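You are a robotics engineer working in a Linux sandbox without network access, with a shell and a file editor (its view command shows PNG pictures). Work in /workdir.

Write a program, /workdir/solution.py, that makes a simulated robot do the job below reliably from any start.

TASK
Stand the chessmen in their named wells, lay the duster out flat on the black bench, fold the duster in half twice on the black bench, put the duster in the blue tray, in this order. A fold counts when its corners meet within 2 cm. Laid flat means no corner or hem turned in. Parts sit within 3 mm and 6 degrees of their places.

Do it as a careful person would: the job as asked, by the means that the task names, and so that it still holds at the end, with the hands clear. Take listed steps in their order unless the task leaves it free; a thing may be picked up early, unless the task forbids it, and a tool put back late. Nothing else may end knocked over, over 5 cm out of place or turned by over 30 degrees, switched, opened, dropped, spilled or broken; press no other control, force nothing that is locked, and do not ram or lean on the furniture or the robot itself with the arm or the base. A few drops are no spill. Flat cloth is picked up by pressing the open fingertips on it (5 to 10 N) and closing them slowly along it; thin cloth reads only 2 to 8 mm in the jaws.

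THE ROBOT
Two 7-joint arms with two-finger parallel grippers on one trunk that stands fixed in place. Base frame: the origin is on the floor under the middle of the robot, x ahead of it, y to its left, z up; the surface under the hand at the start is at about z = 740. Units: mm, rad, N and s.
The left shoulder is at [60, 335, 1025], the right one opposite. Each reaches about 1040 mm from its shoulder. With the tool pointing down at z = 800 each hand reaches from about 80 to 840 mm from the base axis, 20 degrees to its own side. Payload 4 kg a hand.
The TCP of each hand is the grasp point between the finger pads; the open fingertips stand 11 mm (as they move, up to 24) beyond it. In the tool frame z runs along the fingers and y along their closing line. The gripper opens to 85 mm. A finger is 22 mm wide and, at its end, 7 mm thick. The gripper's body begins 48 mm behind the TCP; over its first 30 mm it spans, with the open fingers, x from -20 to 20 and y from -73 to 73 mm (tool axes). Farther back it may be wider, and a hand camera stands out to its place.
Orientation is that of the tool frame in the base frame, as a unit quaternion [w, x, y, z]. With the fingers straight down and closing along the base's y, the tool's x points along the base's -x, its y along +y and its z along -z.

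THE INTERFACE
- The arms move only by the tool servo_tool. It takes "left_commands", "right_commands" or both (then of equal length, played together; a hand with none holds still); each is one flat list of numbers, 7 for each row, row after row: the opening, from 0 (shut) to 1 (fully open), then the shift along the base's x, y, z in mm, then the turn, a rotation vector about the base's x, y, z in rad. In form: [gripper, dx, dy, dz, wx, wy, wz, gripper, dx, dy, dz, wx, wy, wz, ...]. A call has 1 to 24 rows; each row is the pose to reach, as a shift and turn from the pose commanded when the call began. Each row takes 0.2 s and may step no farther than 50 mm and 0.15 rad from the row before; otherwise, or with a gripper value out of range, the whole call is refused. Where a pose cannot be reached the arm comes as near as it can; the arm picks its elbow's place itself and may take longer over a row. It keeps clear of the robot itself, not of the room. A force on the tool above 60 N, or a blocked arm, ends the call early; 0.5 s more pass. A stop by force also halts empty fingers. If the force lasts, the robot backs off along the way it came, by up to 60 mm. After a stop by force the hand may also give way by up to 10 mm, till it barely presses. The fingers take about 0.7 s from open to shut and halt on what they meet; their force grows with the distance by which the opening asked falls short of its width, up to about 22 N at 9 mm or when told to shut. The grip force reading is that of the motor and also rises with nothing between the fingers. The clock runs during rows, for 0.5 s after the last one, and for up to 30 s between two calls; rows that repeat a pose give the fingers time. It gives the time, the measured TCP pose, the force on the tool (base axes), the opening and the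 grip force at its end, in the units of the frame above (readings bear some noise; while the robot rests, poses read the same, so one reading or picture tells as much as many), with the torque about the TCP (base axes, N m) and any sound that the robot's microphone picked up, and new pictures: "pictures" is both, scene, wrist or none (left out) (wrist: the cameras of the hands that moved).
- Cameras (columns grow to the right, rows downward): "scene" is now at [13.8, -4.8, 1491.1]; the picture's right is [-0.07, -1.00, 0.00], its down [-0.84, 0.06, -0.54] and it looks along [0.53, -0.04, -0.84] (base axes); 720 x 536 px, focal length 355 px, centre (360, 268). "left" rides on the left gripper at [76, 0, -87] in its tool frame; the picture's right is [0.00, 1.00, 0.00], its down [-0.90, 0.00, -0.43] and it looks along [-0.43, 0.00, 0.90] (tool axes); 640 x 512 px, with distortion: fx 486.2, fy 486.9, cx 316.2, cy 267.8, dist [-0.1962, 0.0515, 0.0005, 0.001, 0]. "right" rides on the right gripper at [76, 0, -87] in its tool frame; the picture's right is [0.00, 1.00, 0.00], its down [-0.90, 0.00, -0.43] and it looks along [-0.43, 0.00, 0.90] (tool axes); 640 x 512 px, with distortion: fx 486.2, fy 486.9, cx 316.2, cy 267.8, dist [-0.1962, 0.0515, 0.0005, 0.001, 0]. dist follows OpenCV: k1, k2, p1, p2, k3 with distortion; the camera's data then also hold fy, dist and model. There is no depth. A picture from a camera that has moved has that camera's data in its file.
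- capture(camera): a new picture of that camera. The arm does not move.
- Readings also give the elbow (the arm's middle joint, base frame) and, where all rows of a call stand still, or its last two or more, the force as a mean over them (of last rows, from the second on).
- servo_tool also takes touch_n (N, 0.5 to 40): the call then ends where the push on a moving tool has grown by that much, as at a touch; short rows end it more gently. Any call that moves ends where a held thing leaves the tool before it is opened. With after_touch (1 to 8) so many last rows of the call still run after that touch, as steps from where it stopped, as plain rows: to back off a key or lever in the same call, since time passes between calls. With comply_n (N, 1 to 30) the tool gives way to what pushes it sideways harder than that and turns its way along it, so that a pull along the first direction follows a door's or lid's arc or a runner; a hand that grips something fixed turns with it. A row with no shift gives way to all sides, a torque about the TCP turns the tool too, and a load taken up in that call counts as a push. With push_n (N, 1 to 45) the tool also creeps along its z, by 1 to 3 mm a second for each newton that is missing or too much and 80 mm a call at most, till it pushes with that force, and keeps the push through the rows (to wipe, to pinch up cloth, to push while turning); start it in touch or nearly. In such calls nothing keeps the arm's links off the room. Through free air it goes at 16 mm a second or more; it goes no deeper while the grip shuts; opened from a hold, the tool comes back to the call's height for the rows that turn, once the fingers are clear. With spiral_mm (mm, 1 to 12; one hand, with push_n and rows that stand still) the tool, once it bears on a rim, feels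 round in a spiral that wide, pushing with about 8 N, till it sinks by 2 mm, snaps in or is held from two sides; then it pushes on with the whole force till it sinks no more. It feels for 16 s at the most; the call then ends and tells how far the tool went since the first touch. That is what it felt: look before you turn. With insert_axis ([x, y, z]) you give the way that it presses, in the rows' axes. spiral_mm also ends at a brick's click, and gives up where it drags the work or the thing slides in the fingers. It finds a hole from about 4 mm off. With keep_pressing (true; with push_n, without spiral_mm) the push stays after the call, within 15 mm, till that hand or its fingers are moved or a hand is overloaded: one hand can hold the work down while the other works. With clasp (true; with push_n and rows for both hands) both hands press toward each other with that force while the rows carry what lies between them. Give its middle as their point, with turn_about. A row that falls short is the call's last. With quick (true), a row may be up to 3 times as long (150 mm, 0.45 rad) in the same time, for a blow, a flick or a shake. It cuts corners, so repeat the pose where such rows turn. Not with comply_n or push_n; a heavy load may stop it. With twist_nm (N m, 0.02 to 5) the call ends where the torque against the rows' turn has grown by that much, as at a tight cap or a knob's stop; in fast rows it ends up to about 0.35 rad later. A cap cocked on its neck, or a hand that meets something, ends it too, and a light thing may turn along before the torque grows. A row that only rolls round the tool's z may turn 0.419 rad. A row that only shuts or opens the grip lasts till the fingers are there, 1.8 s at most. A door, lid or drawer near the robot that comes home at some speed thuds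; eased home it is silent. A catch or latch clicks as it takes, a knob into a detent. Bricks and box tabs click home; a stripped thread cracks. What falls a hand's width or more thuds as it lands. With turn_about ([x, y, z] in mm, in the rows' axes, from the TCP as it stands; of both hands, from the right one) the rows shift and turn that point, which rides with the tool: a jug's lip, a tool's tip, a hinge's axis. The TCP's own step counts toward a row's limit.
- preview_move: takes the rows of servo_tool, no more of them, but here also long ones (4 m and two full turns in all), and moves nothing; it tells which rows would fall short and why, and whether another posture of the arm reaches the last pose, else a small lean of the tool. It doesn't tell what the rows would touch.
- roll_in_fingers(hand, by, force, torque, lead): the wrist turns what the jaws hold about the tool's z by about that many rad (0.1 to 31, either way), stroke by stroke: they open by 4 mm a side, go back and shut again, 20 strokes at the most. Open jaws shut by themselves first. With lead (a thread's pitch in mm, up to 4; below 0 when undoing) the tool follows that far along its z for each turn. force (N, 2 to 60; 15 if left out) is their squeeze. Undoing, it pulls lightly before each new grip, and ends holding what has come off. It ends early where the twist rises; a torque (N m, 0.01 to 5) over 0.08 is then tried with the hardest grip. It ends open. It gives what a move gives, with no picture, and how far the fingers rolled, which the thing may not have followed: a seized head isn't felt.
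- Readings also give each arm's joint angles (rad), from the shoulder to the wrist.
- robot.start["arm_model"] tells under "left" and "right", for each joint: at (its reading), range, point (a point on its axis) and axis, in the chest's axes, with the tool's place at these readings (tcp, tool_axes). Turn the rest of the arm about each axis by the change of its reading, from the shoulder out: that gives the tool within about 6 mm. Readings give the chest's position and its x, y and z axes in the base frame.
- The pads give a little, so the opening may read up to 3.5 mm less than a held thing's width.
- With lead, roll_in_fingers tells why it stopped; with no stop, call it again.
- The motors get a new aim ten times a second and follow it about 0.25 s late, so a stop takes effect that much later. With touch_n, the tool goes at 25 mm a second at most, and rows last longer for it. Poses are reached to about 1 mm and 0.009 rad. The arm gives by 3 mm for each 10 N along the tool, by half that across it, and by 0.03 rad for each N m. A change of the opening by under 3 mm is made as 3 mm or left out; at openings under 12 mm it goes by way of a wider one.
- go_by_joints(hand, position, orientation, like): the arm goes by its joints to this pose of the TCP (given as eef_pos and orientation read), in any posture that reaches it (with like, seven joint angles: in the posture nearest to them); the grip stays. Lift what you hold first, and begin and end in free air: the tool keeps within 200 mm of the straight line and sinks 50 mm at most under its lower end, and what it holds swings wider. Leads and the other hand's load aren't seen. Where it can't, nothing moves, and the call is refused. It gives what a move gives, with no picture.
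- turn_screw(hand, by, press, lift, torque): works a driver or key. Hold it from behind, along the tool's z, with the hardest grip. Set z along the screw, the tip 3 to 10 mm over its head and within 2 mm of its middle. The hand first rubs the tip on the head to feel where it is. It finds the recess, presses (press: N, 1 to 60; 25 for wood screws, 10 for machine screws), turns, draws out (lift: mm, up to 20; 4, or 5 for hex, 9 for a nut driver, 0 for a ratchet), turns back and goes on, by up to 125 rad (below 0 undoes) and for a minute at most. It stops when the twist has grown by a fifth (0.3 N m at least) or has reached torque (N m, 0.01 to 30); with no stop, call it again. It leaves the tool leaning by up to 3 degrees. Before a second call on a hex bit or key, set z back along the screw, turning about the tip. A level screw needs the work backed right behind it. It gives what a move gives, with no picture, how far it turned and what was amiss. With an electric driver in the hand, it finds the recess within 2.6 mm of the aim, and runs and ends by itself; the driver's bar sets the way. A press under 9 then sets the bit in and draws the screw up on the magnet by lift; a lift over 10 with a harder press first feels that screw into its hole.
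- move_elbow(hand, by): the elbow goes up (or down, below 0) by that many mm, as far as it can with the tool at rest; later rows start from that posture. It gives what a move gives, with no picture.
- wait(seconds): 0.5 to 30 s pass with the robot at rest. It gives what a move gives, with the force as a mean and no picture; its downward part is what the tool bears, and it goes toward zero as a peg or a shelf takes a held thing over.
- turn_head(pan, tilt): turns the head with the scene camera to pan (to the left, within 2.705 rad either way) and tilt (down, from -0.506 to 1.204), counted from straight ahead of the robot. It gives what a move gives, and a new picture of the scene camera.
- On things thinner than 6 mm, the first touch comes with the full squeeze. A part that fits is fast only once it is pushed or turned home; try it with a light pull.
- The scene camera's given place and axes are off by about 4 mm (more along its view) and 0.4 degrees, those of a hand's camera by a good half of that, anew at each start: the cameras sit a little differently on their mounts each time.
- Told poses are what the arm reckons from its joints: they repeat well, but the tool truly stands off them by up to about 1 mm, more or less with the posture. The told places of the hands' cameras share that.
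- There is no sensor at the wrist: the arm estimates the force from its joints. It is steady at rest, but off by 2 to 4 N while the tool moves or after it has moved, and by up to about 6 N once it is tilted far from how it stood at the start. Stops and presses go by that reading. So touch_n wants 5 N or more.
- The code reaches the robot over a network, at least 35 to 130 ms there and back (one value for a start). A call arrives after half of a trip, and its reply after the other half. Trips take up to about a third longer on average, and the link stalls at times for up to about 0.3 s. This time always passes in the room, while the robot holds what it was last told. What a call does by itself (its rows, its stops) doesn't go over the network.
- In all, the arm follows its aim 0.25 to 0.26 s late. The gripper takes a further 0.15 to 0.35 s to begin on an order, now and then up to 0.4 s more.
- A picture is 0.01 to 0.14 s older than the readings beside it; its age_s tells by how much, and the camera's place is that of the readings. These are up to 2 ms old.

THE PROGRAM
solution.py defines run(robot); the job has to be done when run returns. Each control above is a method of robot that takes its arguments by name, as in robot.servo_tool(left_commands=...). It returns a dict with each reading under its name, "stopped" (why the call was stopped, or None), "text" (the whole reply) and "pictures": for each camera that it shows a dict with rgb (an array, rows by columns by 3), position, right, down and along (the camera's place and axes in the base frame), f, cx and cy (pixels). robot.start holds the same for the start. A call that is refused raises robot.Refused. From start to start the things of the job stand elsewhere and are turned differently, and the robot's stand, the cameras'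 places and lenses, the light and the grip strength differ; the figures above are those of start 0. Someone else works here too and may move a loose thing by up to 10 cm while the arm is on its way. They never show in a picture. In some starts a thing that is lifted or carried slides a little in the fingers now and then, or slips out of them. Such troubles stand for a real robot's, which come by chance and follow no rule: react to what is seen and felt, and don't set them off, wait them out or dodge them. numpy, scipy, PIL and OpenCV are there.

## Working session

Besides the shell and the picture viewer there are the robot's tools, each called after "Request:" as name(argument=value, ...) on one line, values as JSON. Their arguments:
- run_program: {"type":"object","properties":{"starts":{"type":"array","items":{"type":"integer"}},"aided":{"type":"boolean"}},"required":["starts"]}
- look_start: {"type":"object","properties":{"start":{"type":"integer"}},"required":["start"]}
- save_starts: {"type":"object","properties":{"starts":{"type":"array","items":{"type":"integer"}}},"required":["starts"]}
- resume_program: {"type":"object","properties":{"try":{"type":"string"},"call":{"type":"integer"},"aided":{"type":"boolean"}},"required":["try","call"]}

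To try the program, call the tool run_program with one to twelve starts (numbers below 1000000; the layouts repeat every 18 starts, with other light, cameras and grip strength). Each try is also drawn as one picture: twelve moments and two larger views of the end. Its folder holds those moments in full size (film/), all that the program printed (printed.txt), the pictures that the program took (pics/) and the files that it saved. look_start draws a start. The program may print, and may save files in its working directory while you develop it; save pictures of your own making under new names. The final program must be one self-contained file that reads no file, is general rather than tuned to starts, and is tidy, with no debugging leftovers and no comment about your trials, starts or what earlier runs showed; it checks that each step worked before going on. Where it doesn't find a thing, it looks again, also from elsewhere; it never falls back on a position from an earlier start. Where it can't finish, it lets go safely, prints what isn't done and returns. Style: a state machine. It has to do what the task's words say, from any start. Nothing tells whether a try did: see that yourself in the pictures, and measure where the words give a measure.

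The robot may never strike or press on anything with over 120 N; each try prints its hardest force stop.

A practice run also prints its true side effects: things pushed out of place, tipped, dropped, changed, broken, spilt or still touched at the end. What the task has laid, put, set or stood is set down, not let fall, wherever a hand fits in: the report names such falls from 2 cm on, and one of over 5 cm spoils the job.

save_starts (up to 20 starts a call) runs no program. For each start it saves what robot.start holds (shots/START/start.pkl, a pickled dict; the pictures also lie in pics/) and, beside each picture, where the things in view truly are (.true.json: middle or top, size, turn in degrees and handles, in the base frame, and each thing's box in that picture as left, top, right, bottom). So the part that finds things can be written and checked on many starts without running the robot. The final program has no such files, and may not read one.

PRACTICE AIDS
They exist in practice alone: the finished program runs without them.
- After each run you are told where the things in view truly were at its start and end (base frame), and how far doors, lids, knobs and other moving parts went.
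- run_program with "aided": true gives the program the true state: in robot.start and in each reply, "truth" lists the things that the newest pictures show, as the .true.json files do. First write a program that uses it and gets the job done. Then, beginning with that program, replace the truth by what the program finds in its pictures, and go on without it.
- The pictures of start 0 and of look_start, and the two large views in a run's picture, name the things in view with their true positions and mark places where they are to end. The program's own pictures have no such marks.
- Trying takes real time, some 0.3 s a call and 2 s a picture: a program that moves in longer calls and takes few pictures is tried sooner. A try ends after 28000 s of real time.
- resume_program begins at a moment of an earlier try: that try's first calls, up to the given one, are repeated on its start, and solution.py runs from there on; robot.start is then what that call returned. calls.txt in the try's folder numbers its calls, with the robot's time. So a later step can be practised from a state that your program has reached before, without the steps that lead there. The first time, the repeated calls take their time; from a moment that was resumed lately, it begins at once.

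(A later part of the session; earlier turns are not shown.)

View /workdir/pics/m0.png

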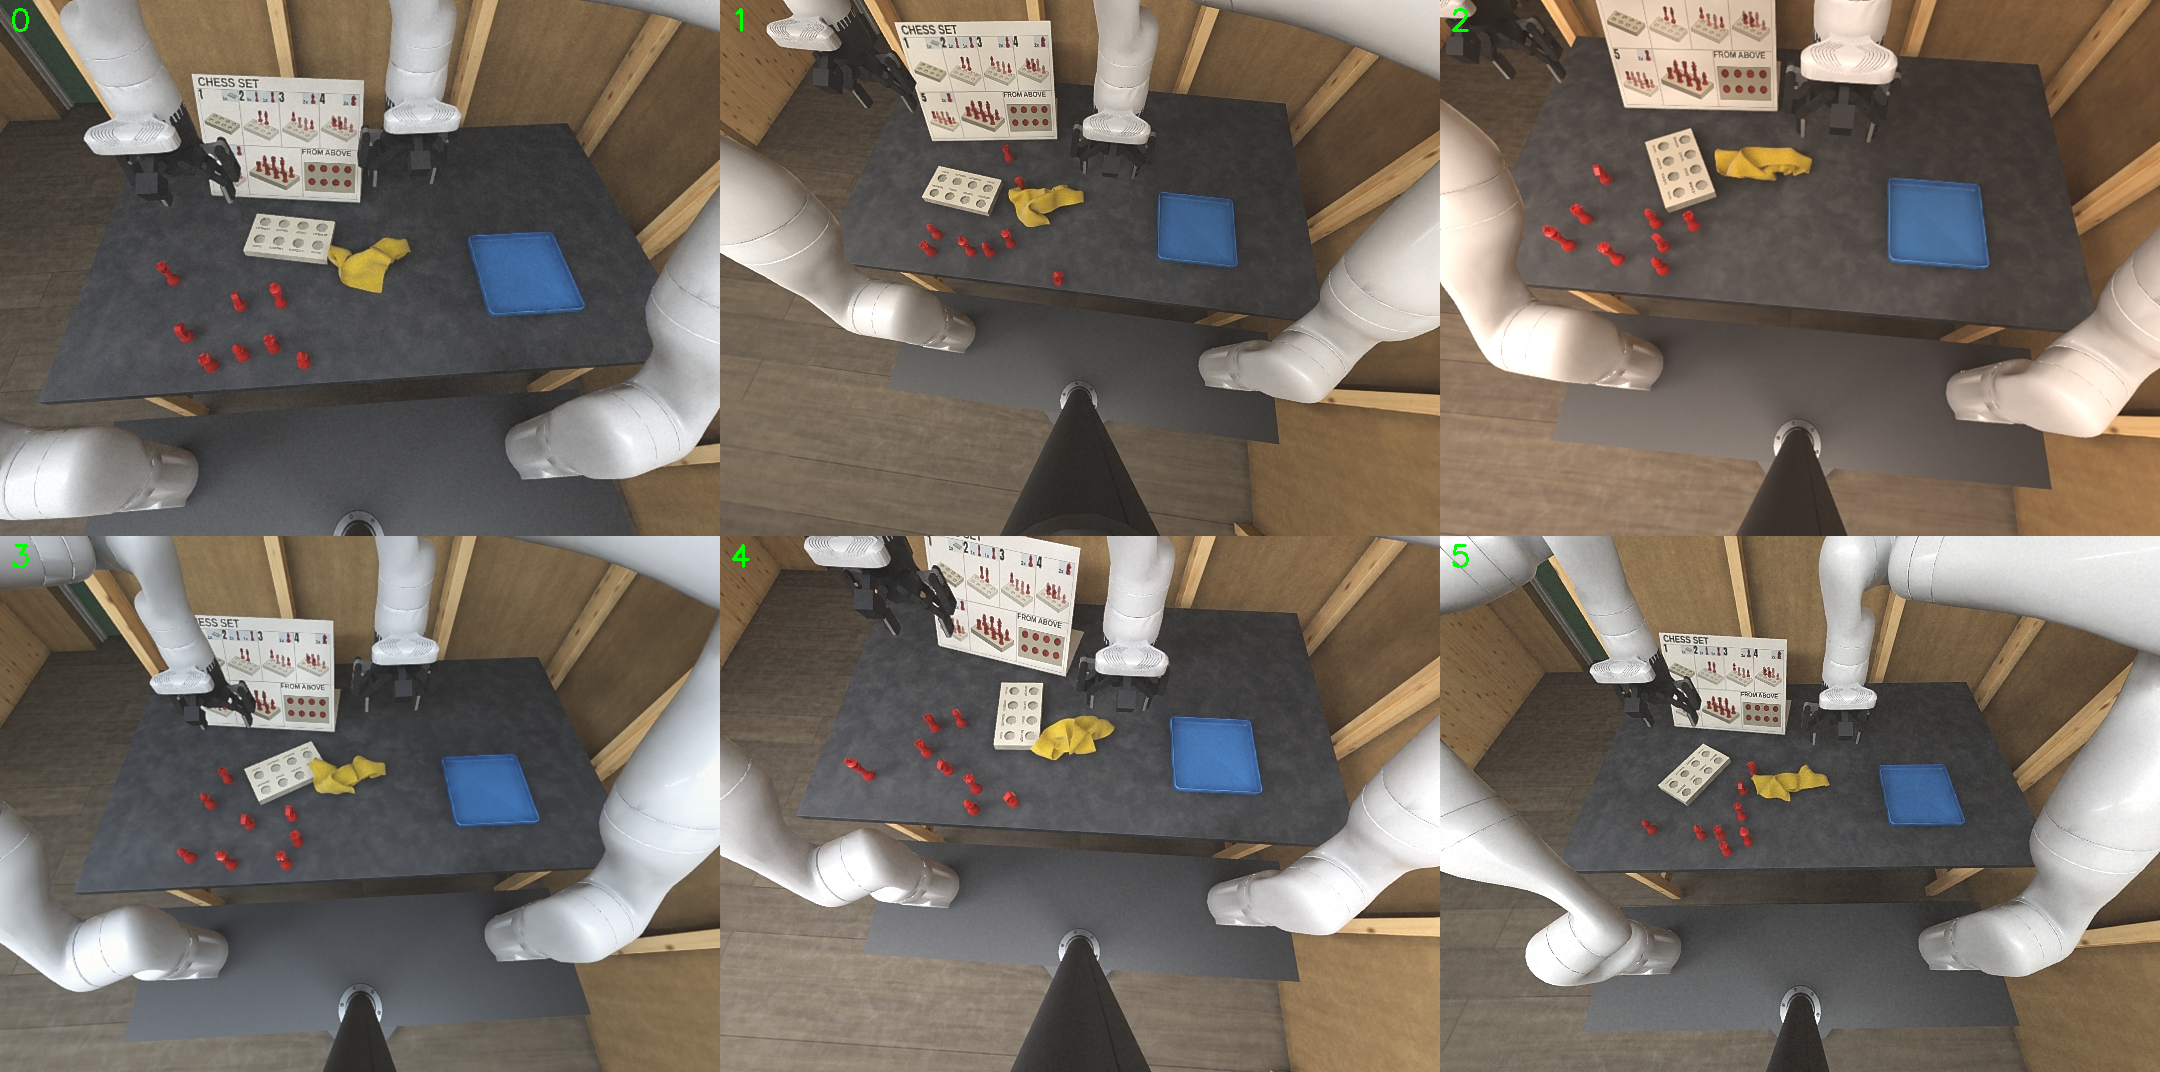

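View /workdir/pics/m1.png

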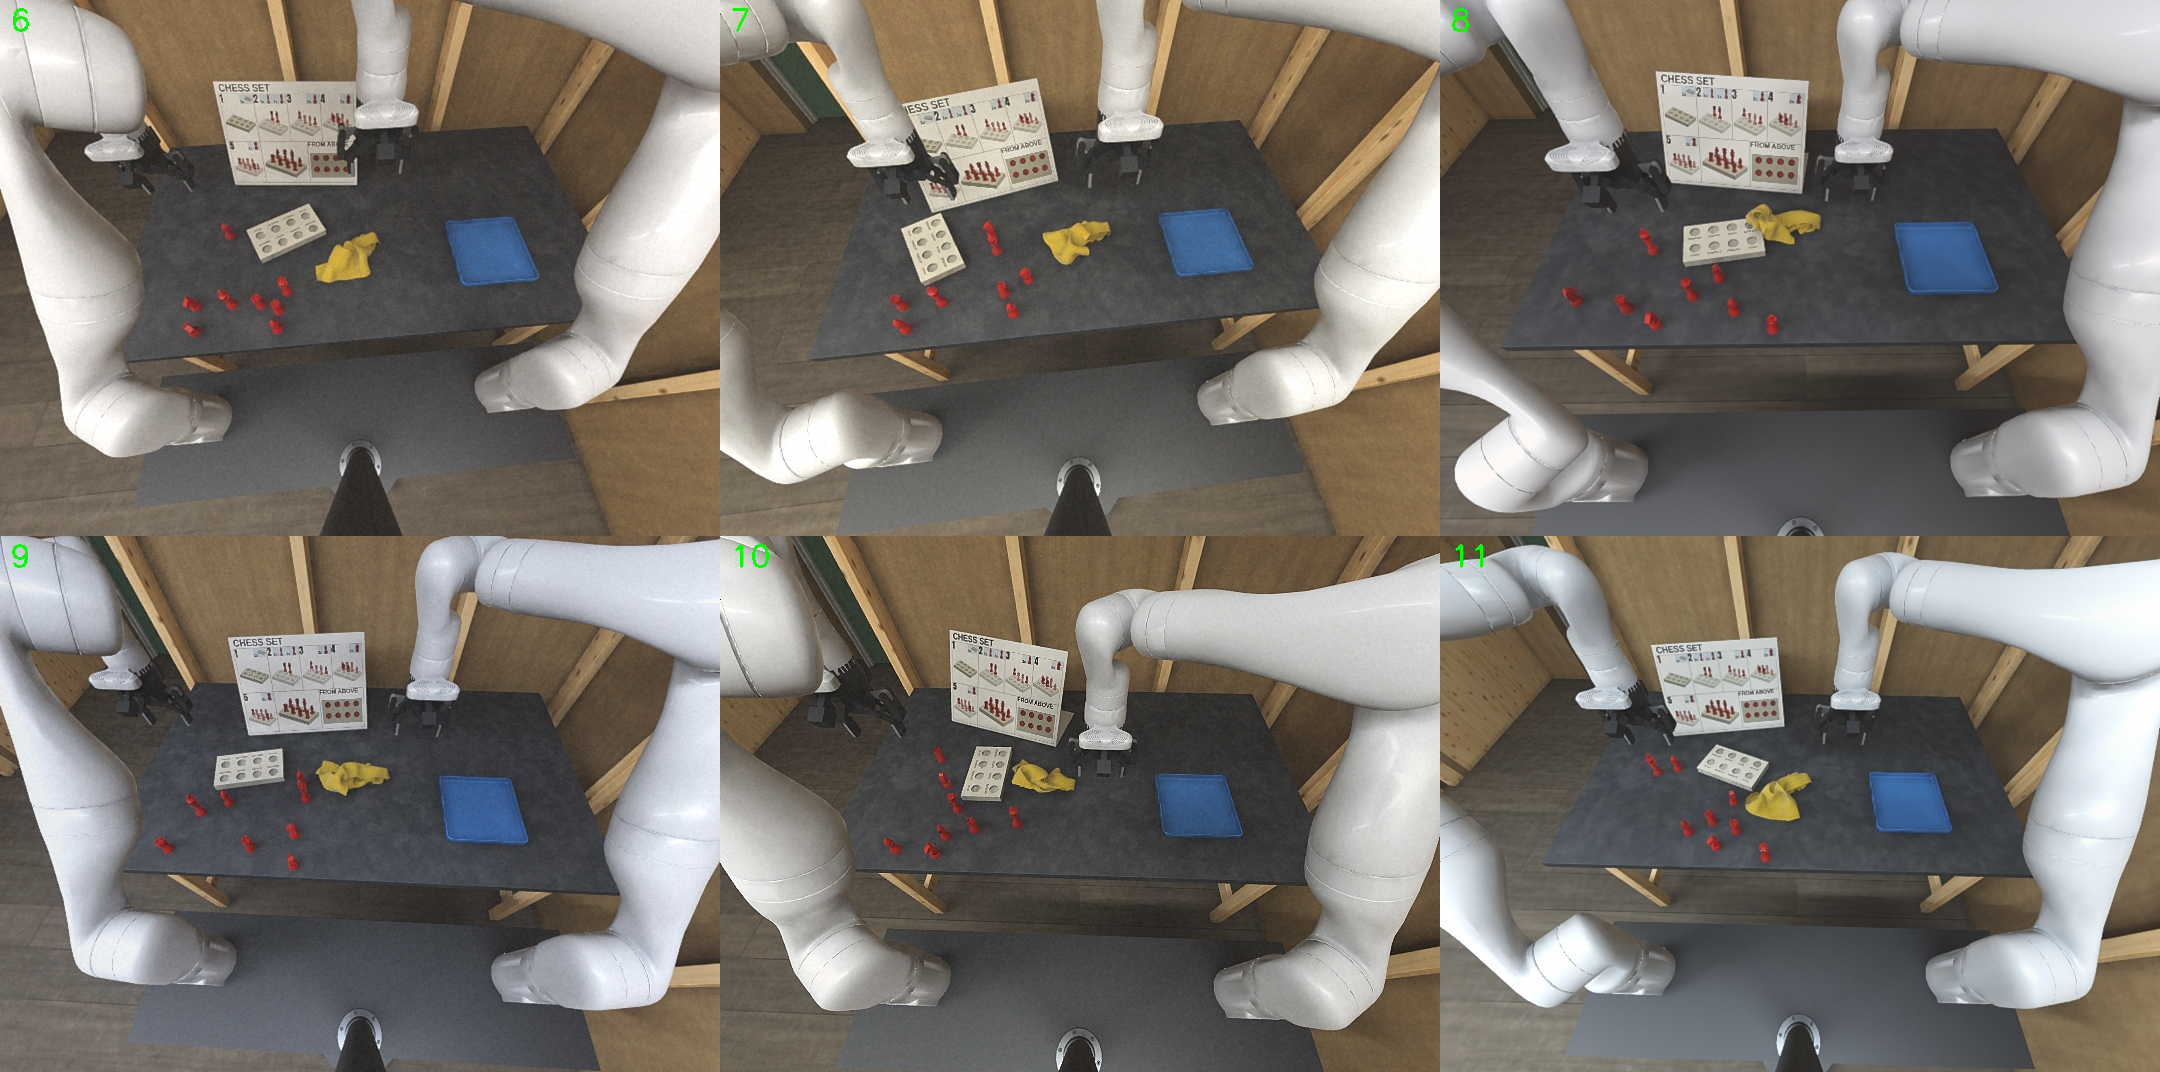

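View /workdir/pics/m2.png

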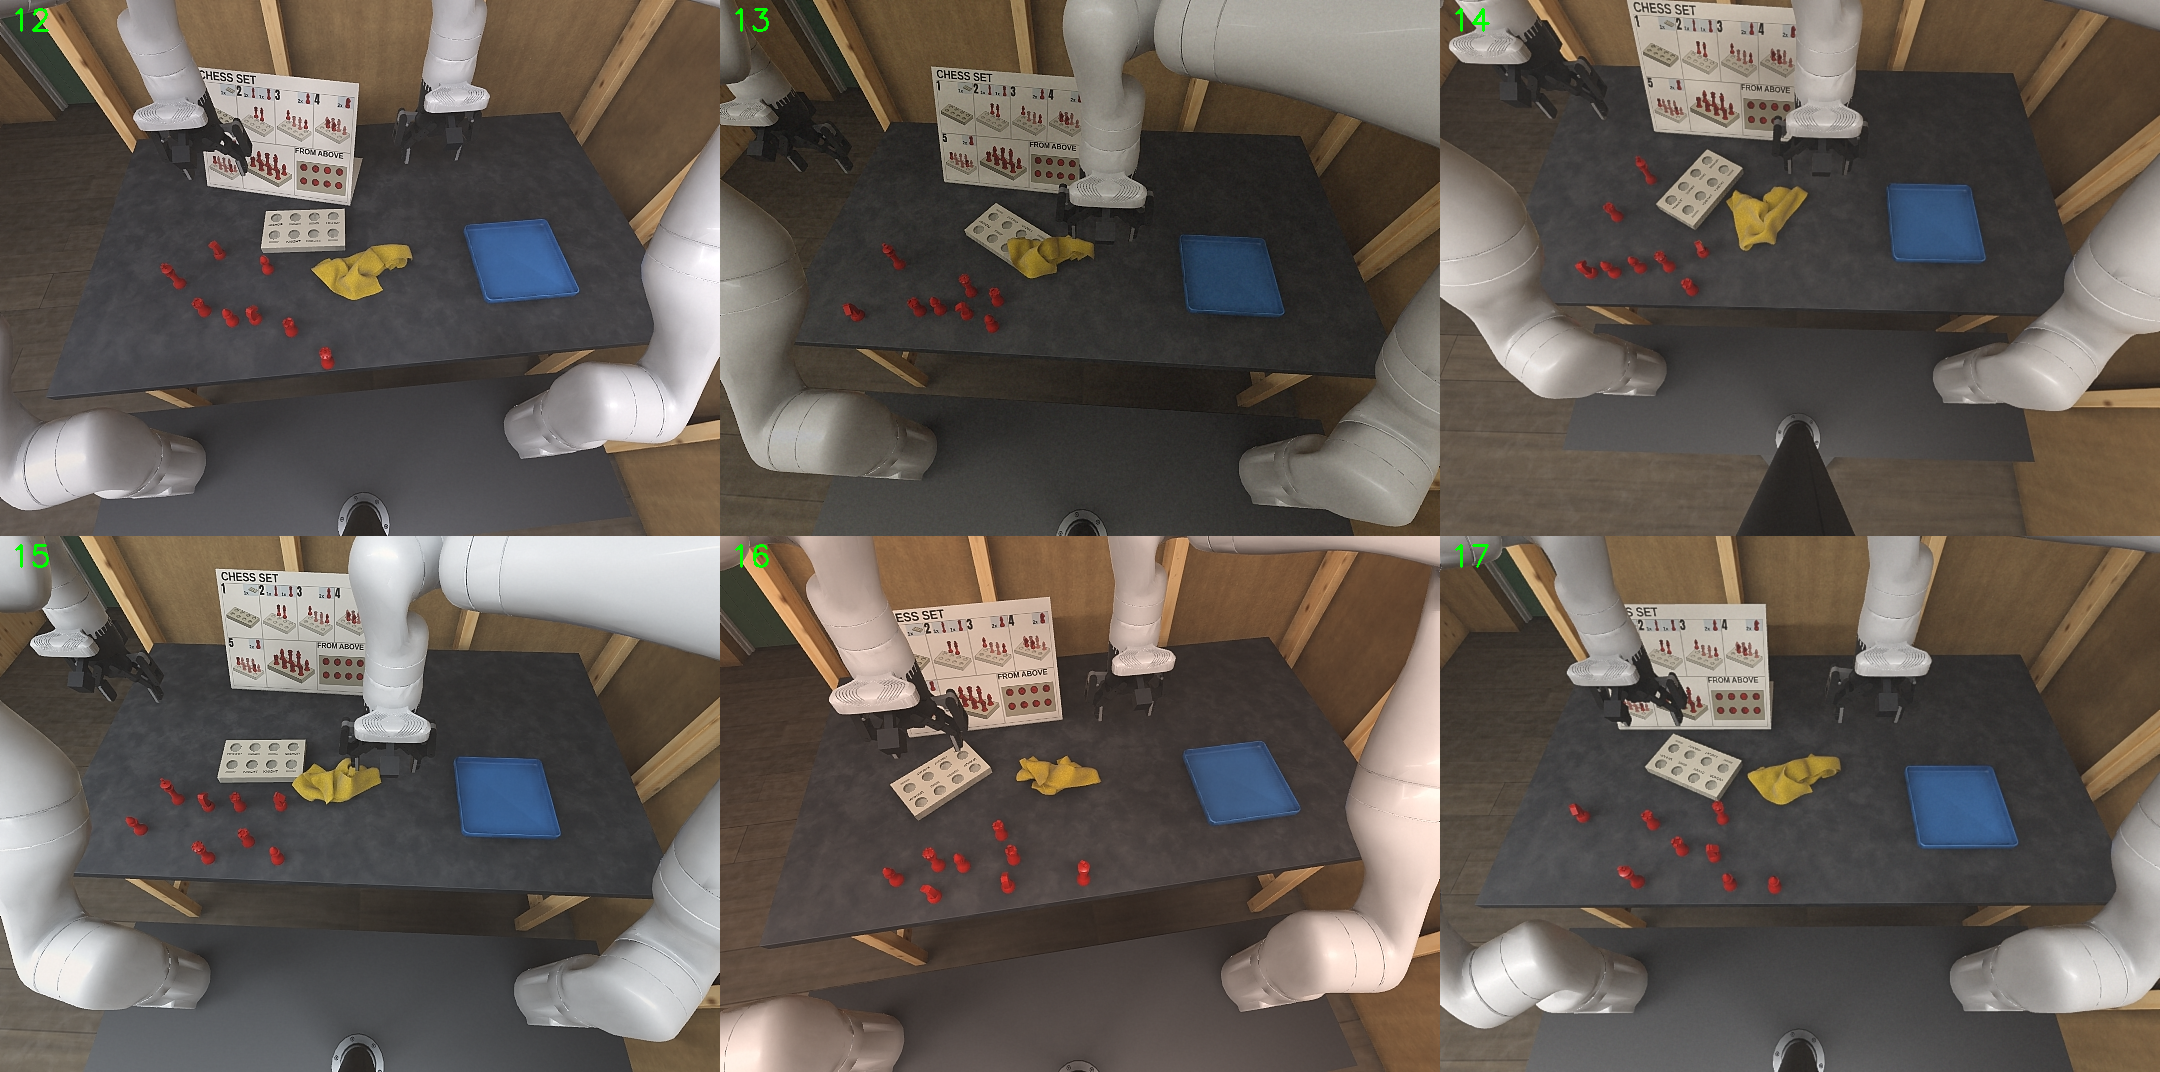

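```bash
cd /workdir; python3 - <<E
import json,pickle,numpy as np
for s in range(18):
    T={}
    t=json.load(open(f'shots/{s}/pics/000_scene.true.json'))['things']
    d=pickle.load(open(f'shots/{s}/start.pkl','rb'))
    print('==',s,d['left_eef_pos'],d['right_eef_pos'],d['head pan, tilt'],d['pictures']['scene']['f'],d['pictures']['scene']['position'],d['pictures']['left']['f'], d['chest position'])
    print('   ',' '.join(f"{x['name'][4:6]}({x['centre'][0]:.0f},{x['centre'][1]:.0f},h{x['size'][2]:.0f})" for x in t if x['name'].startswith('red')))
    for x in t:
        if not x['name'].startswith('red'):
            print('   ',{k:v for k,v in x.items() if k not in('box','corners','tilt')})
E
```

```text
== 0 [408.2, 211.4, 1092.3] [447.4, -106.0, 1073.2] [-0.07, 1.005] 355.4 [  13.8   -4.8 1491.1] 486.2 [0.0, 0.1, 1024.7]
    bi(254,95,h63) qu(478,412,h78) ki(399,151,h92) bi(278,225,h63) ro(261,289,h52) kn(399,244,h58) kn(331,353,h58) ro(292,162,h52)
    {'name': 'cream show stand', 'centre': [578.0, 133.0, 752.0], 'size': [210.0, 120.0, 24.0], 'yaw': -101.0, 'foot_top_z': [740.0, 764.0]}
    {'name': 'duster', 'centre': [494.0, -67.0, 764.0], 'top_z': 815.0, 'own_corners': [[536.0, -87.0, 740.0], [518.0, -163.0, 741.0], [410.0, -84.0, 743.0], [529.0, 5.0, 741.0]], 'lies_open': 0.2}
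    {'name': 'black bench', 'top': [610.0, -70.0, 740.0], 'size': [1380.0, 780.0], 'yaw': -90.0}
    {'name': 'tray', 'top': [440.0, -430.0, 744.0], 'size': [214.0, 214.0], 'yaw': -90.0}
== 1 [446.6, 440.7, 1080.4] [376.1, -3.4, 1039.7] [0.124, 1.201] 282.2 [-1.0000e-01  6.9000e+00  1.4788e+03] 486.2 [0.0, -0.0, 1024.8]
    bi(292,301,h63) qu(327,248,h78) ki(288,354,h92) bi(328,465,h63) ro(274,466,h52) kn(235,94,h58) kn(518,254,h58) ro(632,320,h52)
    {'name': 'cream show stand', 'centre': [482.0, 428.0, 752.0], 'size': [210.0, 120.0, 24.0], 'yaw': 83.0, 'foot_top_z': [740.0, 764.0]}
    {'name': 'duster', 'centre': [472.0, 161.0, 765.0], 'top_z': 815.0, 'own_corners': [[542.0, 131.0, 753.0], [495.0, 74.0, 741.0], [407.0, 148.0, 741.0], [489.0, 262.0, 747.0]], 'lies_open': 0.23}
    {'name': 'black bench', 'top': [610.0, 80.0, 740.0], 'size': [1380.0, 780.0], 'yaw': -90.0}
    {'name': 'tray', 'top': [440.0, -280.0, 744.0], 'size': [214.0, 214.0], 'yaw': -90.0}
    {'name': 'blue tray', 'centre': [440.0, -280.0, 751.0], 'size': [220.0, 220.0, 22.0], 'yaw': -90.0, 'foot_top_z': [740.0, 762.0]}
    {'name': 'leaflet', 'centre': [797.0, 399.0, 873.0], 'size': [420.0, 193.0, 265.0], 'yaw': -81.0, 'foot_top_z': [740.0, 1005.0]}
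== 2 [510.3, 513.9, 1033.8] [375.4, -17.9, 1088.2] [0.089, 1.183] 352.6 [1.4000e+00 5.2000e+00 1.4798e+03] 486.2 [-0.2, 0.2, 1024.8]
    bi(384,375,h63) qu(285,439,h78) ki(308,561,h92) bi(270,332,h63) ro(381,543,h52) kn(494,529,h58) kn(326,343,h58) ro(386,286,h52)
    {'name': 'cream show stand', 'centre': [536.0, 348.0, 752.0], 'size': [210.0, 120.0, 24.0], 'yaw': -153.0, 'foot_top_z': [740.0, 764.0]}
    {'name': 'duster', 'centre': [566.0, 137.0, 760.0], 'top_z': 798.0, 'own_corners': [[603.0, 106.0, 741.0], [564.0, 43.0, 741.0], [525.0, 126.0, 773.0], [602.0, 208.0, 741.0]], 'lies_open': 0.22}
    {'name': 'tray', 'top': [440.0, -280.0, 744.0], 'size': [214.0, 214.0], 'yaw': -90.0}
    {'name': 'leaflet', 'centre': [841.0, 344.0, 873.0], 'size': [420.0, 193.0, 265.0], 'yaw': -87.0, 'foot_top_z': [740.0, 1005.0]}
    {'name': 'blue tray', 'centre': [440.0, -280.0, 751.0], 'size': [220.0, 220.0, 22.0], 'yaw': -90.0, 'foot_top_z': [740.0, 762.0]}
== 3 [480.3, 254.3, 1006.7] [452.1, -84.7, 1067.2] [-0.045, 1.07] 307.0 [   9.6   -3.  1486.8] 486.2 [0.1, -0.1, 1024.8]
    bi(283,411,h63) qu(254,169,h78) ki(259,304,h92) bi(434,387,h63) ro(515,352,h52) kn(367,273,h58) kn(385,162,h58) ro(312,143,h52)
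    {'name': 'cream show stand', 'centre': [526.0, 182.0, 752.0], 'size': [210.0, 120.0, 24.0], 'yaw': 116.0, 'foot_top_z': [740.0, 764.0]}
    {'name': 'duster', 'centre': [504.0, 5.0, 761.0], 'top_z': 804.0, 'own_corners': [[557.0, -25.0, 746.0], [511.0, -87.0, 741.0], [451.0, -9.0, 741.0], [544.0, 90.0, 766.0]], 'lies_open': 0.2}
    {'name': 'black bench', 'top': [610.0, -20.0, 740.0], 'size': [1380.0, 780.0], 'yaw': -90.0}
    {'name': 'tray', 'top': [440.0, -380.0, 744.0], 'size': [214.0, 214.0], 'yaw': -90.0}
    {'name': 'leaflet', 'centre': [800.0, 242.0, 873.0], 'size': [420.0, 193.0, 265.0], 'yaw': -97.0, 'foot_top_z': [740.0, 1005.0]}
    {'name': 'blue tray', 'centre': [440.0, -380.0, 751.0], 'size': [220.0, 220.0, 22.0], 'yaw': -90.0, 'foot_top_z': [740.0, 762.0]}
== 4 [453.2, 299.1, 1092.0] [373.3, -44.5, 1023.7] [0.056, 1.201] 308.5 [3.0000e-01 3.2000e+00 1.4788e+03] 486.2 [-0.1, -0.0, 1024.6]
    bi(250,284,h63) qu(307,286,h78) ki(329,574,h92) bi(506,364,h63) ro(487,435,h52) kn(276,189,h58) kn(354,371,h58) ro(406,438,h52)
    {'name': 'cream show stand', 'centre': [535.0, 202.0, 752.0], 'size': [210.0, 120.0, 24.0], 'yaw': -177.0, 'foot_top_z': [740.0, 764.0]}
    {'name': 'duster', 'centre': [468.0, 36.0, 764.0], 'top_z': 825.0, 'own_corners': [[527.0, 19.0, 741.0], [520.0, -66.0, 741.0], [404.0, 53.0, 775.0], [442.0, 134.0, 773.0]], 'lies_open': 0.2}
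    {'name': 'black bench', 'top': [610.0, 30.0, 740.0], 'size': [1380.0, 780.0], 'yaw': -90.0}
    {'name': 'tray', 'top': [440.0, -330.0, 744.0], 'size': [214.0, 214.0], 'yaw': -90.0}
    {'name': 'blue tray', 'centre': [440.0, -330.0, 751.0], 'size': [220.0, 220.0, 22.0], 'yaw': -90.0, 'foot_top_z': [740.0, 762.0]}
== 5 [474.9, 264.0, 1077.1] [452.4, -84.1, 1040.2] [-0.014, 1.03] 275.6 [ 1.2500e+01 -9.0000e-01  1.4895e+03] 486.2 [-0.1, 0.1, 1024.7]
    bi(361,284,h63) qu(422,173,h78) ki(338,146,h92) bi(381,434,h63) ro(358,227,h52) kn(590,150,h58) kn(511,178,h58) ro(309,203,h52)
    {'name': 'cream show stand', 'centre': [583.0, 339.0, 752.0], 'size': [210.0, 120.0, 24.0], 'yaw': 147.0, 'foot_top_z': [740.0, 764.0]}
    {'name': 'duster', 'centre': [538.0, 21.0, 757.0], 'top_z': 798.0, 'own_corners': [[605.0, -20.0, 750.0], [531.0, -88.0, 741.0], [475.0, 25.0, 741.0], [574.0, 108.0, 741.0]], 'lies_open': 0.22}
    {'name': 'black bench', 'top': [660.0, -20.0, 740.0], 'size': [1380.0, 780.0], 'yaw': -90.0}
    {'name': 'tray', 'top': [490.0, -380.0, 744.0], 'size': [214.0, 214.0], 'yaw': -90.0}
    {'name': 'blue tray', 'centre': [490.0, -380.0, 751.0], 'size': [220.0, 220.0, 22.0], 'yaw': -90.0, 'foot_top_z': [740.0, 762.0]}
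== 6 [539.5, 390.5, 986.1] [453.6, -76.9, 1081.6] [-0.089, 1.063] 292.7 [   9.9   -5.8 1487.2] 486.2 [0.0, 0.1, 1024.7]
    bi(257,188,h63) qu(363,167,h78) ki(336,313,h92) bi(569,348,h63) ro(309,187,h52) kn(268,401,h58) kn(338,413,h58) ro(329,238,h52)
    {'name': 'cream show stand', 'centre': [560.0, 172.0, 752.0], 'size': [210.0, 120.0, 24.0], 'yaw': 115.0, 'foot_top_z': [740.0, 764.0]}
    {'name': 'duster', 'centre': [456.0, -26.0, 761.0], 'top_z': 802.0, 'own_corners': [[508.0, -32.0, 745.0], [493.0, -114.0, 747.0], [409.0, -62.0, 741.0], [438.0, 87.0, 741.0]], 'lies_open': 0.22}
    {'name': 'black bench', 'top': [610.0, -70.0, 740.0], 'size': [1380.0, 780.0], 'yaw': -90.0}
    {'name': 'tray', 'top': [440.0, -430.0, 744.0], 'size': [214.0, 214.0], 'yaw': -90.0}
    {'name': 'leaflet', 'centre': [862.0, 139.0, 873.0], 'size': [420.0, 193.0, 265.0], 'yaw': -95.0, 'foot_top_z': [740.0, 1005.0]}
== 7 [481.5, 251.2, 1027.0] [443.6, -121.1, 1070.3] [-0.11, 1.042] 304.0 [  11.3   -7.4 1488.7] 486.2 [-0.1, 0.1, 1024.7]
    bi(311,402,h63) qu(526,179,h78) ki(375,319,h92) bi(324,131,h63) ro(376,421,h52) kn(421,92,h58) kn(590,197,h58) ro(385,155,h52)
    {'name': 'cream show stand', 'centre': [552.0, 364.0, 752.0], 'size': [210.0, 120.0, 24.0], 'yaw': -156.0, 'foot_top_z': [740.0, 764.0]}
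    {'name': 'duster', 'centre': [537.0, -66.0, 763.0], 'top_z': 809.0, 'own_corners': [[577.0, -82.0, 747.0], [545.0, -154.0, 741.0], [491.0, -85.0, 741.0], [558.0, 34.0, 741.0]], 'lies_open': 0.19}
    {'name': 'black bench', 'top': [660.0, -70.0, 740.0], 'size': [1380.0, 780.0], 'yaw': -90.0}
    {'name': 'tray', 'top': [490.0, -430.0, 744.0], 'size': [214.0, 214.0], 'yaw': -90.0}
    {'name': 'leaflet', 'centre': [839.0, 207.0, 873.0], 'size': [420.0, 193.0, 265.0], 'yaw': -76.0, 'foot_top_z': [740.0, 1005.0]}
== 8 [459.6, 289.5, 1033.7] [532.6, -107.5, 985.7] [-0.012, 0.974] 348.3 [ 1.5900e+01 -8.0000e-01  1.4934e+03] 486.2 [0.0, -0.1, 1024.8]
    bi(391,152,h63) qu(434,259,h78) ki(576,386,h92) bi(486,199,h63) ro(346,59,h52) kn(425,537,h58) kn(359,333,h58) ro(402,410,h52)
    {'name': 'cream show stand', 'centre': [599.0, 198.0, 752.0], 'size': [210.0, 120.0, 24.0], 'yaw': -81.0, 'foot_top_z': [740.0, 764.0]}
    {'name': 'duster', 'centre': [653.0, 36.0, 763.0], 'top_z': 813.0, 'own_corners': [[681.0, 6.0, 744.0], [651.0, -48.0, 741.0], [597.0, 9.0, 741.0], [680.0, 145.0, 760.0]], 'lies_open': 0.18}
    {'name': 'black bench', 'top': [710.0, -20.0, 740.0], 'size': [1380.0, 780.0], 'yaw': -90.0}
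    {'name': 'tray', 'top': [540.0, -380.0, 744.0], 'size': [214.0, 214.0], 'yaw': -90.0}
    {'name': 'blue tray', 'centre': [540.0, -380.0, 751.0], 'size': [220.0, 220.0, 22.0], 'yaw': -90.0, 'foot_top_z': [740.0, 762.0]}
== 9 [561.1, 501.4, 988.0] [533.5, -104.5, 1008.4] [0.056, 1.009] 294.2 [  13.6    3.8 1490.9] 486.2 [0.1, 0.0, 1025.0]
    bi(561,210,h63) qu(504,190,h78) ki(443,491,h92) bi(480,419,h63) ro(338,318,h52) kn(382,205,h58) kn(294,192,h58) ro(323,542,h52)
    {'name': 'cream show stand', 'centre': [606.0, 384.0, 752.0], 'size': [210.0, 120.0, 24.0], 'yaw': 102.0, 'foot_top_z': [740.0, 764.0]}
    {'name': 'duster', 'centre': [589.0, 49.0, 760.0], 'top_z': 802.0, 'own_corners': [[657.0, 11.0, 741.0], [589.0, -54.0, 741.0], [529.0, 66.0, 741.0], [620.0, 142.0, 741.0]], 'lies_open': 0.22}
    {'name': 'black bench', 'top': [660.0, 30.0, 740.0], 'size': [1380.0, 780.0], 'yaw': -90.0}
    {'name': 'tray', 'top': [490.0, -330.0, 744.0], 'size': [214.0, 214.0], 'yaw': -90.0}
    {'name': 'blue tray', 'centre': [490.0, -330.0, 751.0], 'size': [220.0, 220.0, 22.0], 'yaw': -90.0, 'foot_top_z': [740.0, 762.0]}
    {'name': 'leaflet', 'centre': [886.0, 236.0, 873.0], 'size': [420.0, 193.0, 265.0], 'yaw': -82.0, 'foot_top_z': [740.0, 1005.0]}
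== 10 [464.2, 421.3, 1085.9] [458.9, -31.2, 986.4] [0.033, 0.969] 302.8 [  17.1    2.4 1492.6] 486.2 [0.1, -0.1, 1025.0]
    bi(412,392,h63) qu(506,383,h78) ki(460,197,h92) bi(368,519,h63) ro(705,491,h52) kn(600,443,h58) kn(356,406,h58) ro(438,316,h52)
    {'name': 'cream show stand', 'centre': [645.0, 318.0, 752.0], 'size': [210.0, 120.0, 24.0], 'yaw': 180.0, 'foot_top_z': [740.0, 764.0]}
    {'name': 'duster', 'centre': [616.0, 141.0, 761.0], 'top_z': 811.0, 'own_corners': [[672.0, 88.0, 743.0], [597.0, 54.0, 741.0], [575.0, 158.0, 761.0], [673.0, 214.0, 741.0]], 'lies_open': 0.2}
    {'name': 'black bench', 'top': [710.0, 30.0, 740.0], 'size': [1380.0, 780.0], 'yaw': -90.0}
    {'name': 'tray', 'top': [540.0, -330.0, 744.0], 'size': [214.0, 214.0], 'yaw': -90.0}
    {'name': 'blue tray', 'centre': [540.0, -330.0, 751.0], 'size': [220.0, 220.0, 22.0], 'yaw': -90.0, 'foot_top_z': [740.0, 762.0]}
== 11 [510.2, 364.4, 1022.4] [536.1, -92.7, 1013.0] [0.024, 0.969] 285.5 [  16.3    1.8 1493.7] 486.2 [0.1, -0.0, 1024.8]
    bi(418,338,h63) qu(342,102,h78) ki(643,499,h92) bi(665,435,h63) ro(425,197,h52) kn(530,220,h58) kn(371,249,h58) ro(454,275,h52)
    {'name': 'cream show stand', 'centre': [668.0, 242.0, 752.0], 'size': [210.0, 120.0, 24.0], 'yaw': -113.0, 'foot_top_z': [740.0, 764.0]}
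    {'name': 'duster', 'centre': [560.0, 65.0, 760.0], 'top_z': 813.0, 'own_corners': [[628.0, 61.0, 747.0], [612.0, -29.0, 741.0], [475.0, 43.0, 741.0], [548.0, 146.0, 773.0]], 'lies_open': 0.25}
    {'name': 'black bench', 'top': [710.0, 30.0, 740.0], 'size': [1380.0, 780.0], 'yaw': -90.0}
    {'name': 'tray', 'top': [540.0, -330.0, 744.0], 'size': [214.0, 214.0], 'yaw': -90.0}
    {'name': 'blue tray', 'centre': [540.0, -330.0, 751.0], 'size': [220.0, 220.0, 22.0], 'yaw': -90.0, 'foot_top_z': [740.0, 762.0]}
== 12 [500.6, 211.7, 1044.8] [512.5, -181.5, 1036.0] [-0.087, 1.03] 354.7 [  12.8   -6.  1488.5] 486.2 [0.1, -0.1, 1024.8]
    bi(474,187,h63) qu(228,49,h78) ki(453,397,h92) bi(343,261,h63) ro(374,327,h52) kn(344,208,h58) kn(529,311,h58) ro(307,127,h52)
    {'name': 'cream show stand', 'centre': [579.0, 94.0, 752.0], 'size': [210.0, 120.0, 24.0], 'yaw': -93.0, 'foot_top_z': [740.0, 764.0]}
    {'name': 'duster', 'centre': [454.0, -61.0, 758.0], 'top_z': 802.0, 'own_corners': [[496.0, -96.0, 745.0], [467.0, -171.0, 741.0], [392.0, -89.0, 741.0], [484.0, 34.0, 756.0]], 'lies_open': 0.25}
    {'name': 'black bench', 'top': [610.0, -70.0, 740.0], 'size': [1380.0, 780.0], 'yaw': -90.0}
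    {'name': 'tray', 'top': [440.0, -430.0, 744.0], 'size': [214.0, 214.0], 'yaw': -90.0}
    {'name': 'leaflet', 'centre': [810.0, 145.0, 873.0], 'size': [420.0, 193.0, 265.0], 'yaw': -106.0, 'foot_top_z': [740.0, 1005.0]}
    {'name': 'blue tray', 'centre': [440.0, -430.0, 751.0], 'size': [220.0, 220.0, 22.0], 'yaw': -90.0, 'foot_top_z': [740.0, 762.0]}
== 13 [523.0, 541.1, 1021.9] [376.1, -8.7, 1038.3] [0.056, 1.005] 349.7 [  13.9    3.9 1491.2] 486.2 [-0.2, -0.1, 1024.9]
    bi(320,226,h63) qu(406,294,h78) ki(475,495,h92) bi(355,356,h63) ro(350,404,h52) kn(328,545,h58) kn(347,292,h58) ro(386,226,h52)
    {'name': 'cream show stand', 'centre': [572.0, 228.0, 752.0], 'size': [210.0, 120.0, 24.0], 'yaw': 57.0, 'foot_top_z': [740.0, 764.0]}
    {'name': 'duster', 'centre': [521.0, 106.0, 767.0], 'top_z': 820.0, 'own_corners': [[562.0, 75.0, 741.0], [521.0, 3.0, 741.0], [476.0, 95.0, 741.0], [539.0, 209.0, 765.0]], 'lies_open': 0.21}
    {'name': 'black bench', 'top': [660.0, 30.0, 740.0], 'size': [1380.0, 780.0], 'yaw': -90.0}
    {'name': 'tray', 'top': [490.0, -330.0, 744.0], 'size': [214.0, 214.0], 'yaw': -90.0}
== 14 [476.9, 407.8, 1045.2] [375.3, -22.1, 1032.7] [0.021, 1.185] 330.5 [1.5000e+00 1.3000e+00 1.4797e+03] 486.2 [0.2, -0.1, 1024.8]
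    bi(300,388,h63) qu(305,319,h78) ki(559,412,h92) bi(287,447,h63) ro(441,477,h52) kn(285,503,h58) kn(344,243,h58) ro(248,255,h52)
    {'name': 'cream show stand', 'centre': [528.0, 270.0, 752.0], 'size': [210.0, 120.0, 24.0], 'yaw': -31.0, 'foot_top_z': [740.0, 764.0]}
    {'name': 'duster', 'centre': [458.0, 90.0, 760.0], 'top_z': 799.0, 'own_corners': [[526.0, 83.0, 742.0], [517.0, -7.0, 741.0], [399.0, 114.0, 742.0], [497.0, 204.0, 741.0]], 'lies_open': 0.27}
    {'name': 'black bench', 'top': [610.0, 30.0, 740.0], 'size': [1380.0, 780.0], 'yaw': -90.0}
    {'name': 'tray', 'top': [440.0, -330.0, 744.0], 'size': [214.0, 214.0], 'yaw': -90.0}
    {'name': 'blue tray', 'centre': [440.0, -330.0, 751.0], 'size': [220.0, 220.0, 22.0], 'yaw': -90.0, 'foot_top_z': [740.0, 762.0]}
    {'name': 'leaflet', 'centre': [811.0, 221.0, 873.0], 'size': [420.0, 193.0, 265.0], 'yaw': -94.0, 'foot_top_z': [740.0, 1005.0]}
== 15 [532.1, 458.5, 1004.1] [375.4, -28.5, 1017.2] [0.042, 1.031] 359.6 [  12.2    2.8 1489.4] 486.2 [-0.1, -0.1, 1024.7]
    bi(369,524,h63) qu(305,349,h78) ki(453,462,h92) bi(309,194,h63) ro(440,306,h52) kn(438,382,h58) kn(446,206,h58) ro(348,268,h52)
    {'name': 'cream show stand', 'centre': [574.0, 271.0, 752.0], 'size': [210.0, 120.0, 24.0], 'yaw': -87.0, 'foot_top_z': [740.0, 764.0]}
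    {'name': 'duster', 'centre': [510.0, 66.0, 760.0], 'top_z': 814.0, 'own_corners': [[582.0, 54.0, 746.0], [533.0, -3.0, 741.0], [444.0, 96.0, 762.0], [503.0, 189.0, 751.0]], 'lies_open': 0.22}
    {'name': 'black bench', 'top': [660.0, 30.0, 740.0], 'size': [1380.0, 780.0], 'yaw': -90.0}
    {'name': 'tray', 'top': [490.0, -330.0, 744.0], 'size': [214.0, 214.0], 'yaw': -90.0}
    {'name': 'blue tray', 'centre': [490.0, -330.0, 751.0], 'size': [220.0, 220.0, 22.0], 'yaw': -90.0, 'foot_top_z': [740.0, 762.0]}
== 16 [428.9, 164.4, 1058.8] [515.0, -172.2, 1002.7] [-0.152, 1.0] 369.0 [  13.5  -10.6 1491.6] 486.2 [0.0, 0.2, 1024.7]
    bi(357,328,h63) qu(377,242,h78) ki(299,-64,h92) bi(367,188,h63) ro(368,80,h52) kn(309,247,h58) kn(308,95,h58) ro(432,104,h52)
    {'name': 'cream show stand', 'centre': [608.0, 242.0, 752.0], 'size': [210.0, 120.0, 24.0], 'yaw': 124.0, 'foot_top_z': [740.0, 764.0]}
    {'name': 'duster', 'centre': [566.0, -40.0, 763.0], 'top_z': 814.0, 'own_corners': [[620.0, -45.0, 756.0], [543.0, -130.0, 741.0], [520.0, 4.0, 792.0], [596.0, 53.0, 741.0]], 'lies_open': 0.19}
    {'name': 'black bench', 'top': [660.0, -120.0, 740.0], 'size': [1380.0, 780.0], 'yaw': -90.0}
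    {'name': 'tray', 'top': [490.0, -480.0, 744.0], 'size': [214.0, 214.0], 'yaw': -90.0}
    {'name': 'blue tray', 'centre': [490.0, -480.0, 751.0], 'size': [220.0, 220.0, 22.0], 'yaw': -90.0, 'foot_top_z': [740.0, 762.0]}
== 17 [474.9, 264.5, 1009.5] [444.6, -118.7, 1048.5] [0.0, 1.04] 356.1 [ 1.1800e+01 -1.0000e-01  1.4888e+03] 486.2 [0.1, -0.1, 1024.6]
    bi(245,50,h63) qu(409,178,h78) ki(257,345,h92) bi(251,146,h63) ro(396,340,h52) kn(416,510,h58) kn(316,186,h58) ro(331,261,h52)
    {'name': 'cream show stand', 'centre': [558.0, 264.0, 752.0], 'size': [210.0, 120.0, 24.0], 'yaw': 64.0, 'foot_top_z': [740.0, 764.0]}
    {'name': 'duster', 'centre': [528.0, -4.0, 758.0], 'top_z': 801.0, 'own_corners': [[571.0, -22.0, 751.0], [547.0, -86.0, 741.0], [485.0, -35.0, 743.0], [552.0, 101.0, 741.0]], 'lies_open': 0.23}
    {'name': 'black bench', 'top': [610.0, -20.0, 740.0], 'size': [1380.0, 780.0], 'yaw': -90.0}
    {'name': 'tray', 'top': [440.0, -380.0, 744.0], 'size': [214.0, 214.0], 'yaw': -90.0}
    {'name': 'leaflet', 'centre': [788.0, 285.0, 873.0], 'size': [420.0, 193.0, 265.0], 'yaw': -90.0, 'foot_top_z': [740.0, 1005.0]}
    {'name': 'blue tray', 'centre': [440.0, -380.0, 751.0], 'size': [220.0, 220.0, 22.0], 'yaw': -90.0, 'foot_top_z': [740.0, 762.0]}
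```

Request:
look_start(start=13)

```text
t: 0.0
left_eef_pos: [523.0, 541.1, 1021.9]
left_orientation: [0.0, 0.0, 1.0, 0.0]
left_contact_force: [0.0, 0.0, 0.0]
left_wrist_torque: [0.0, 0.0, 0.0]
left_opening: 85.3
left_grip_force: 0.0
left_joint angles: [-0.009, 0.56, 0.745, 1.295, -0.372, 1.426, -2.414]
left_elbow: [286.9, 339.0, 1379.1]
right_eef_pos: [376.1, -8.7, 1038.3]
right_orientation: [0.001, 0.0, 1.0, 0.0]
right_contact_force: [0.0, 0.0, 0.0]
right_wrist_torque: [0.0, 0.0, 0.0]
right_opening: 85.3
right_grip_force: 0.0
right_joint angles: [0.78, 0.351, -0.016, 1.452, 0.005, 1.337, 2.346]
right_elbow: [166.0, -232.1, 1419.9]
chest position: [-0.2, -0.1, 1024.9]
chest axes: [[1.0, 0.0, 0.0], [0.0, 1.0, 0.0], [0.0, 0.0, 1.0]]
head pan, tilt: [0.056, 1.005]
pictures: runs/002_start13/pics/000_scene.png, runs/002_start13/pics/000_right.png, runs/002_start13/pics/000_left.png
```

View /workdir/runs/002_start13/pics/000_scene.png

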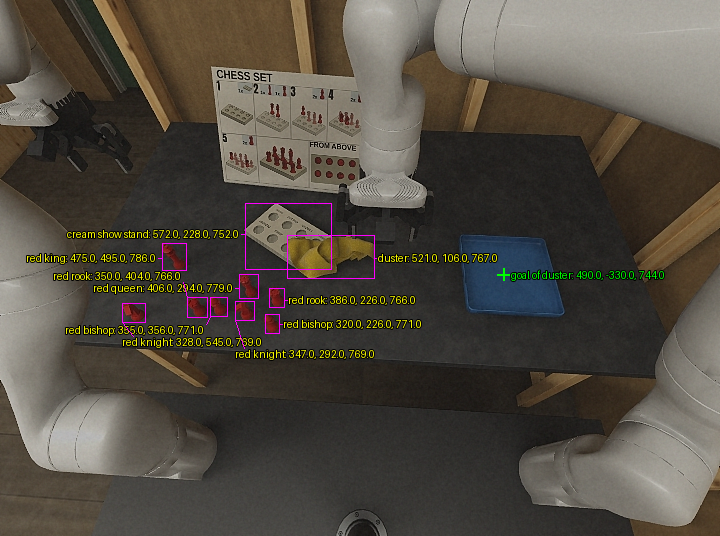

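```bash
cd /workdir; python3 - <<E
import cv2,numpy as np
ims=[cv2.imread(f'/workdir/shots/{s}/pics/000_{c}.png') for s,c in [(3,'left'),(5,'left'),(13,'right'),(8,'right'),(12,'left'),(17,'left')]]
cv2.imwrite(f'/workdir/pics/m0.png',np.vstack([np.hstack(ims[:3]),np.hstack(ims[3:])]))
im=cv2.imread('shots/2/pics/000_scene.png')[0:120,160:350]
im2=cv2.imread('shots/8/pics/000_scene.png')[60:200,200:390]
cv2.imwrite('pics/m1.png',cv2.resize(np.vstack([im,im2]),None,fx=5,fy=5,interpolation=cv2.INTER_CUBIC))
E
```

```text
(no output)
```

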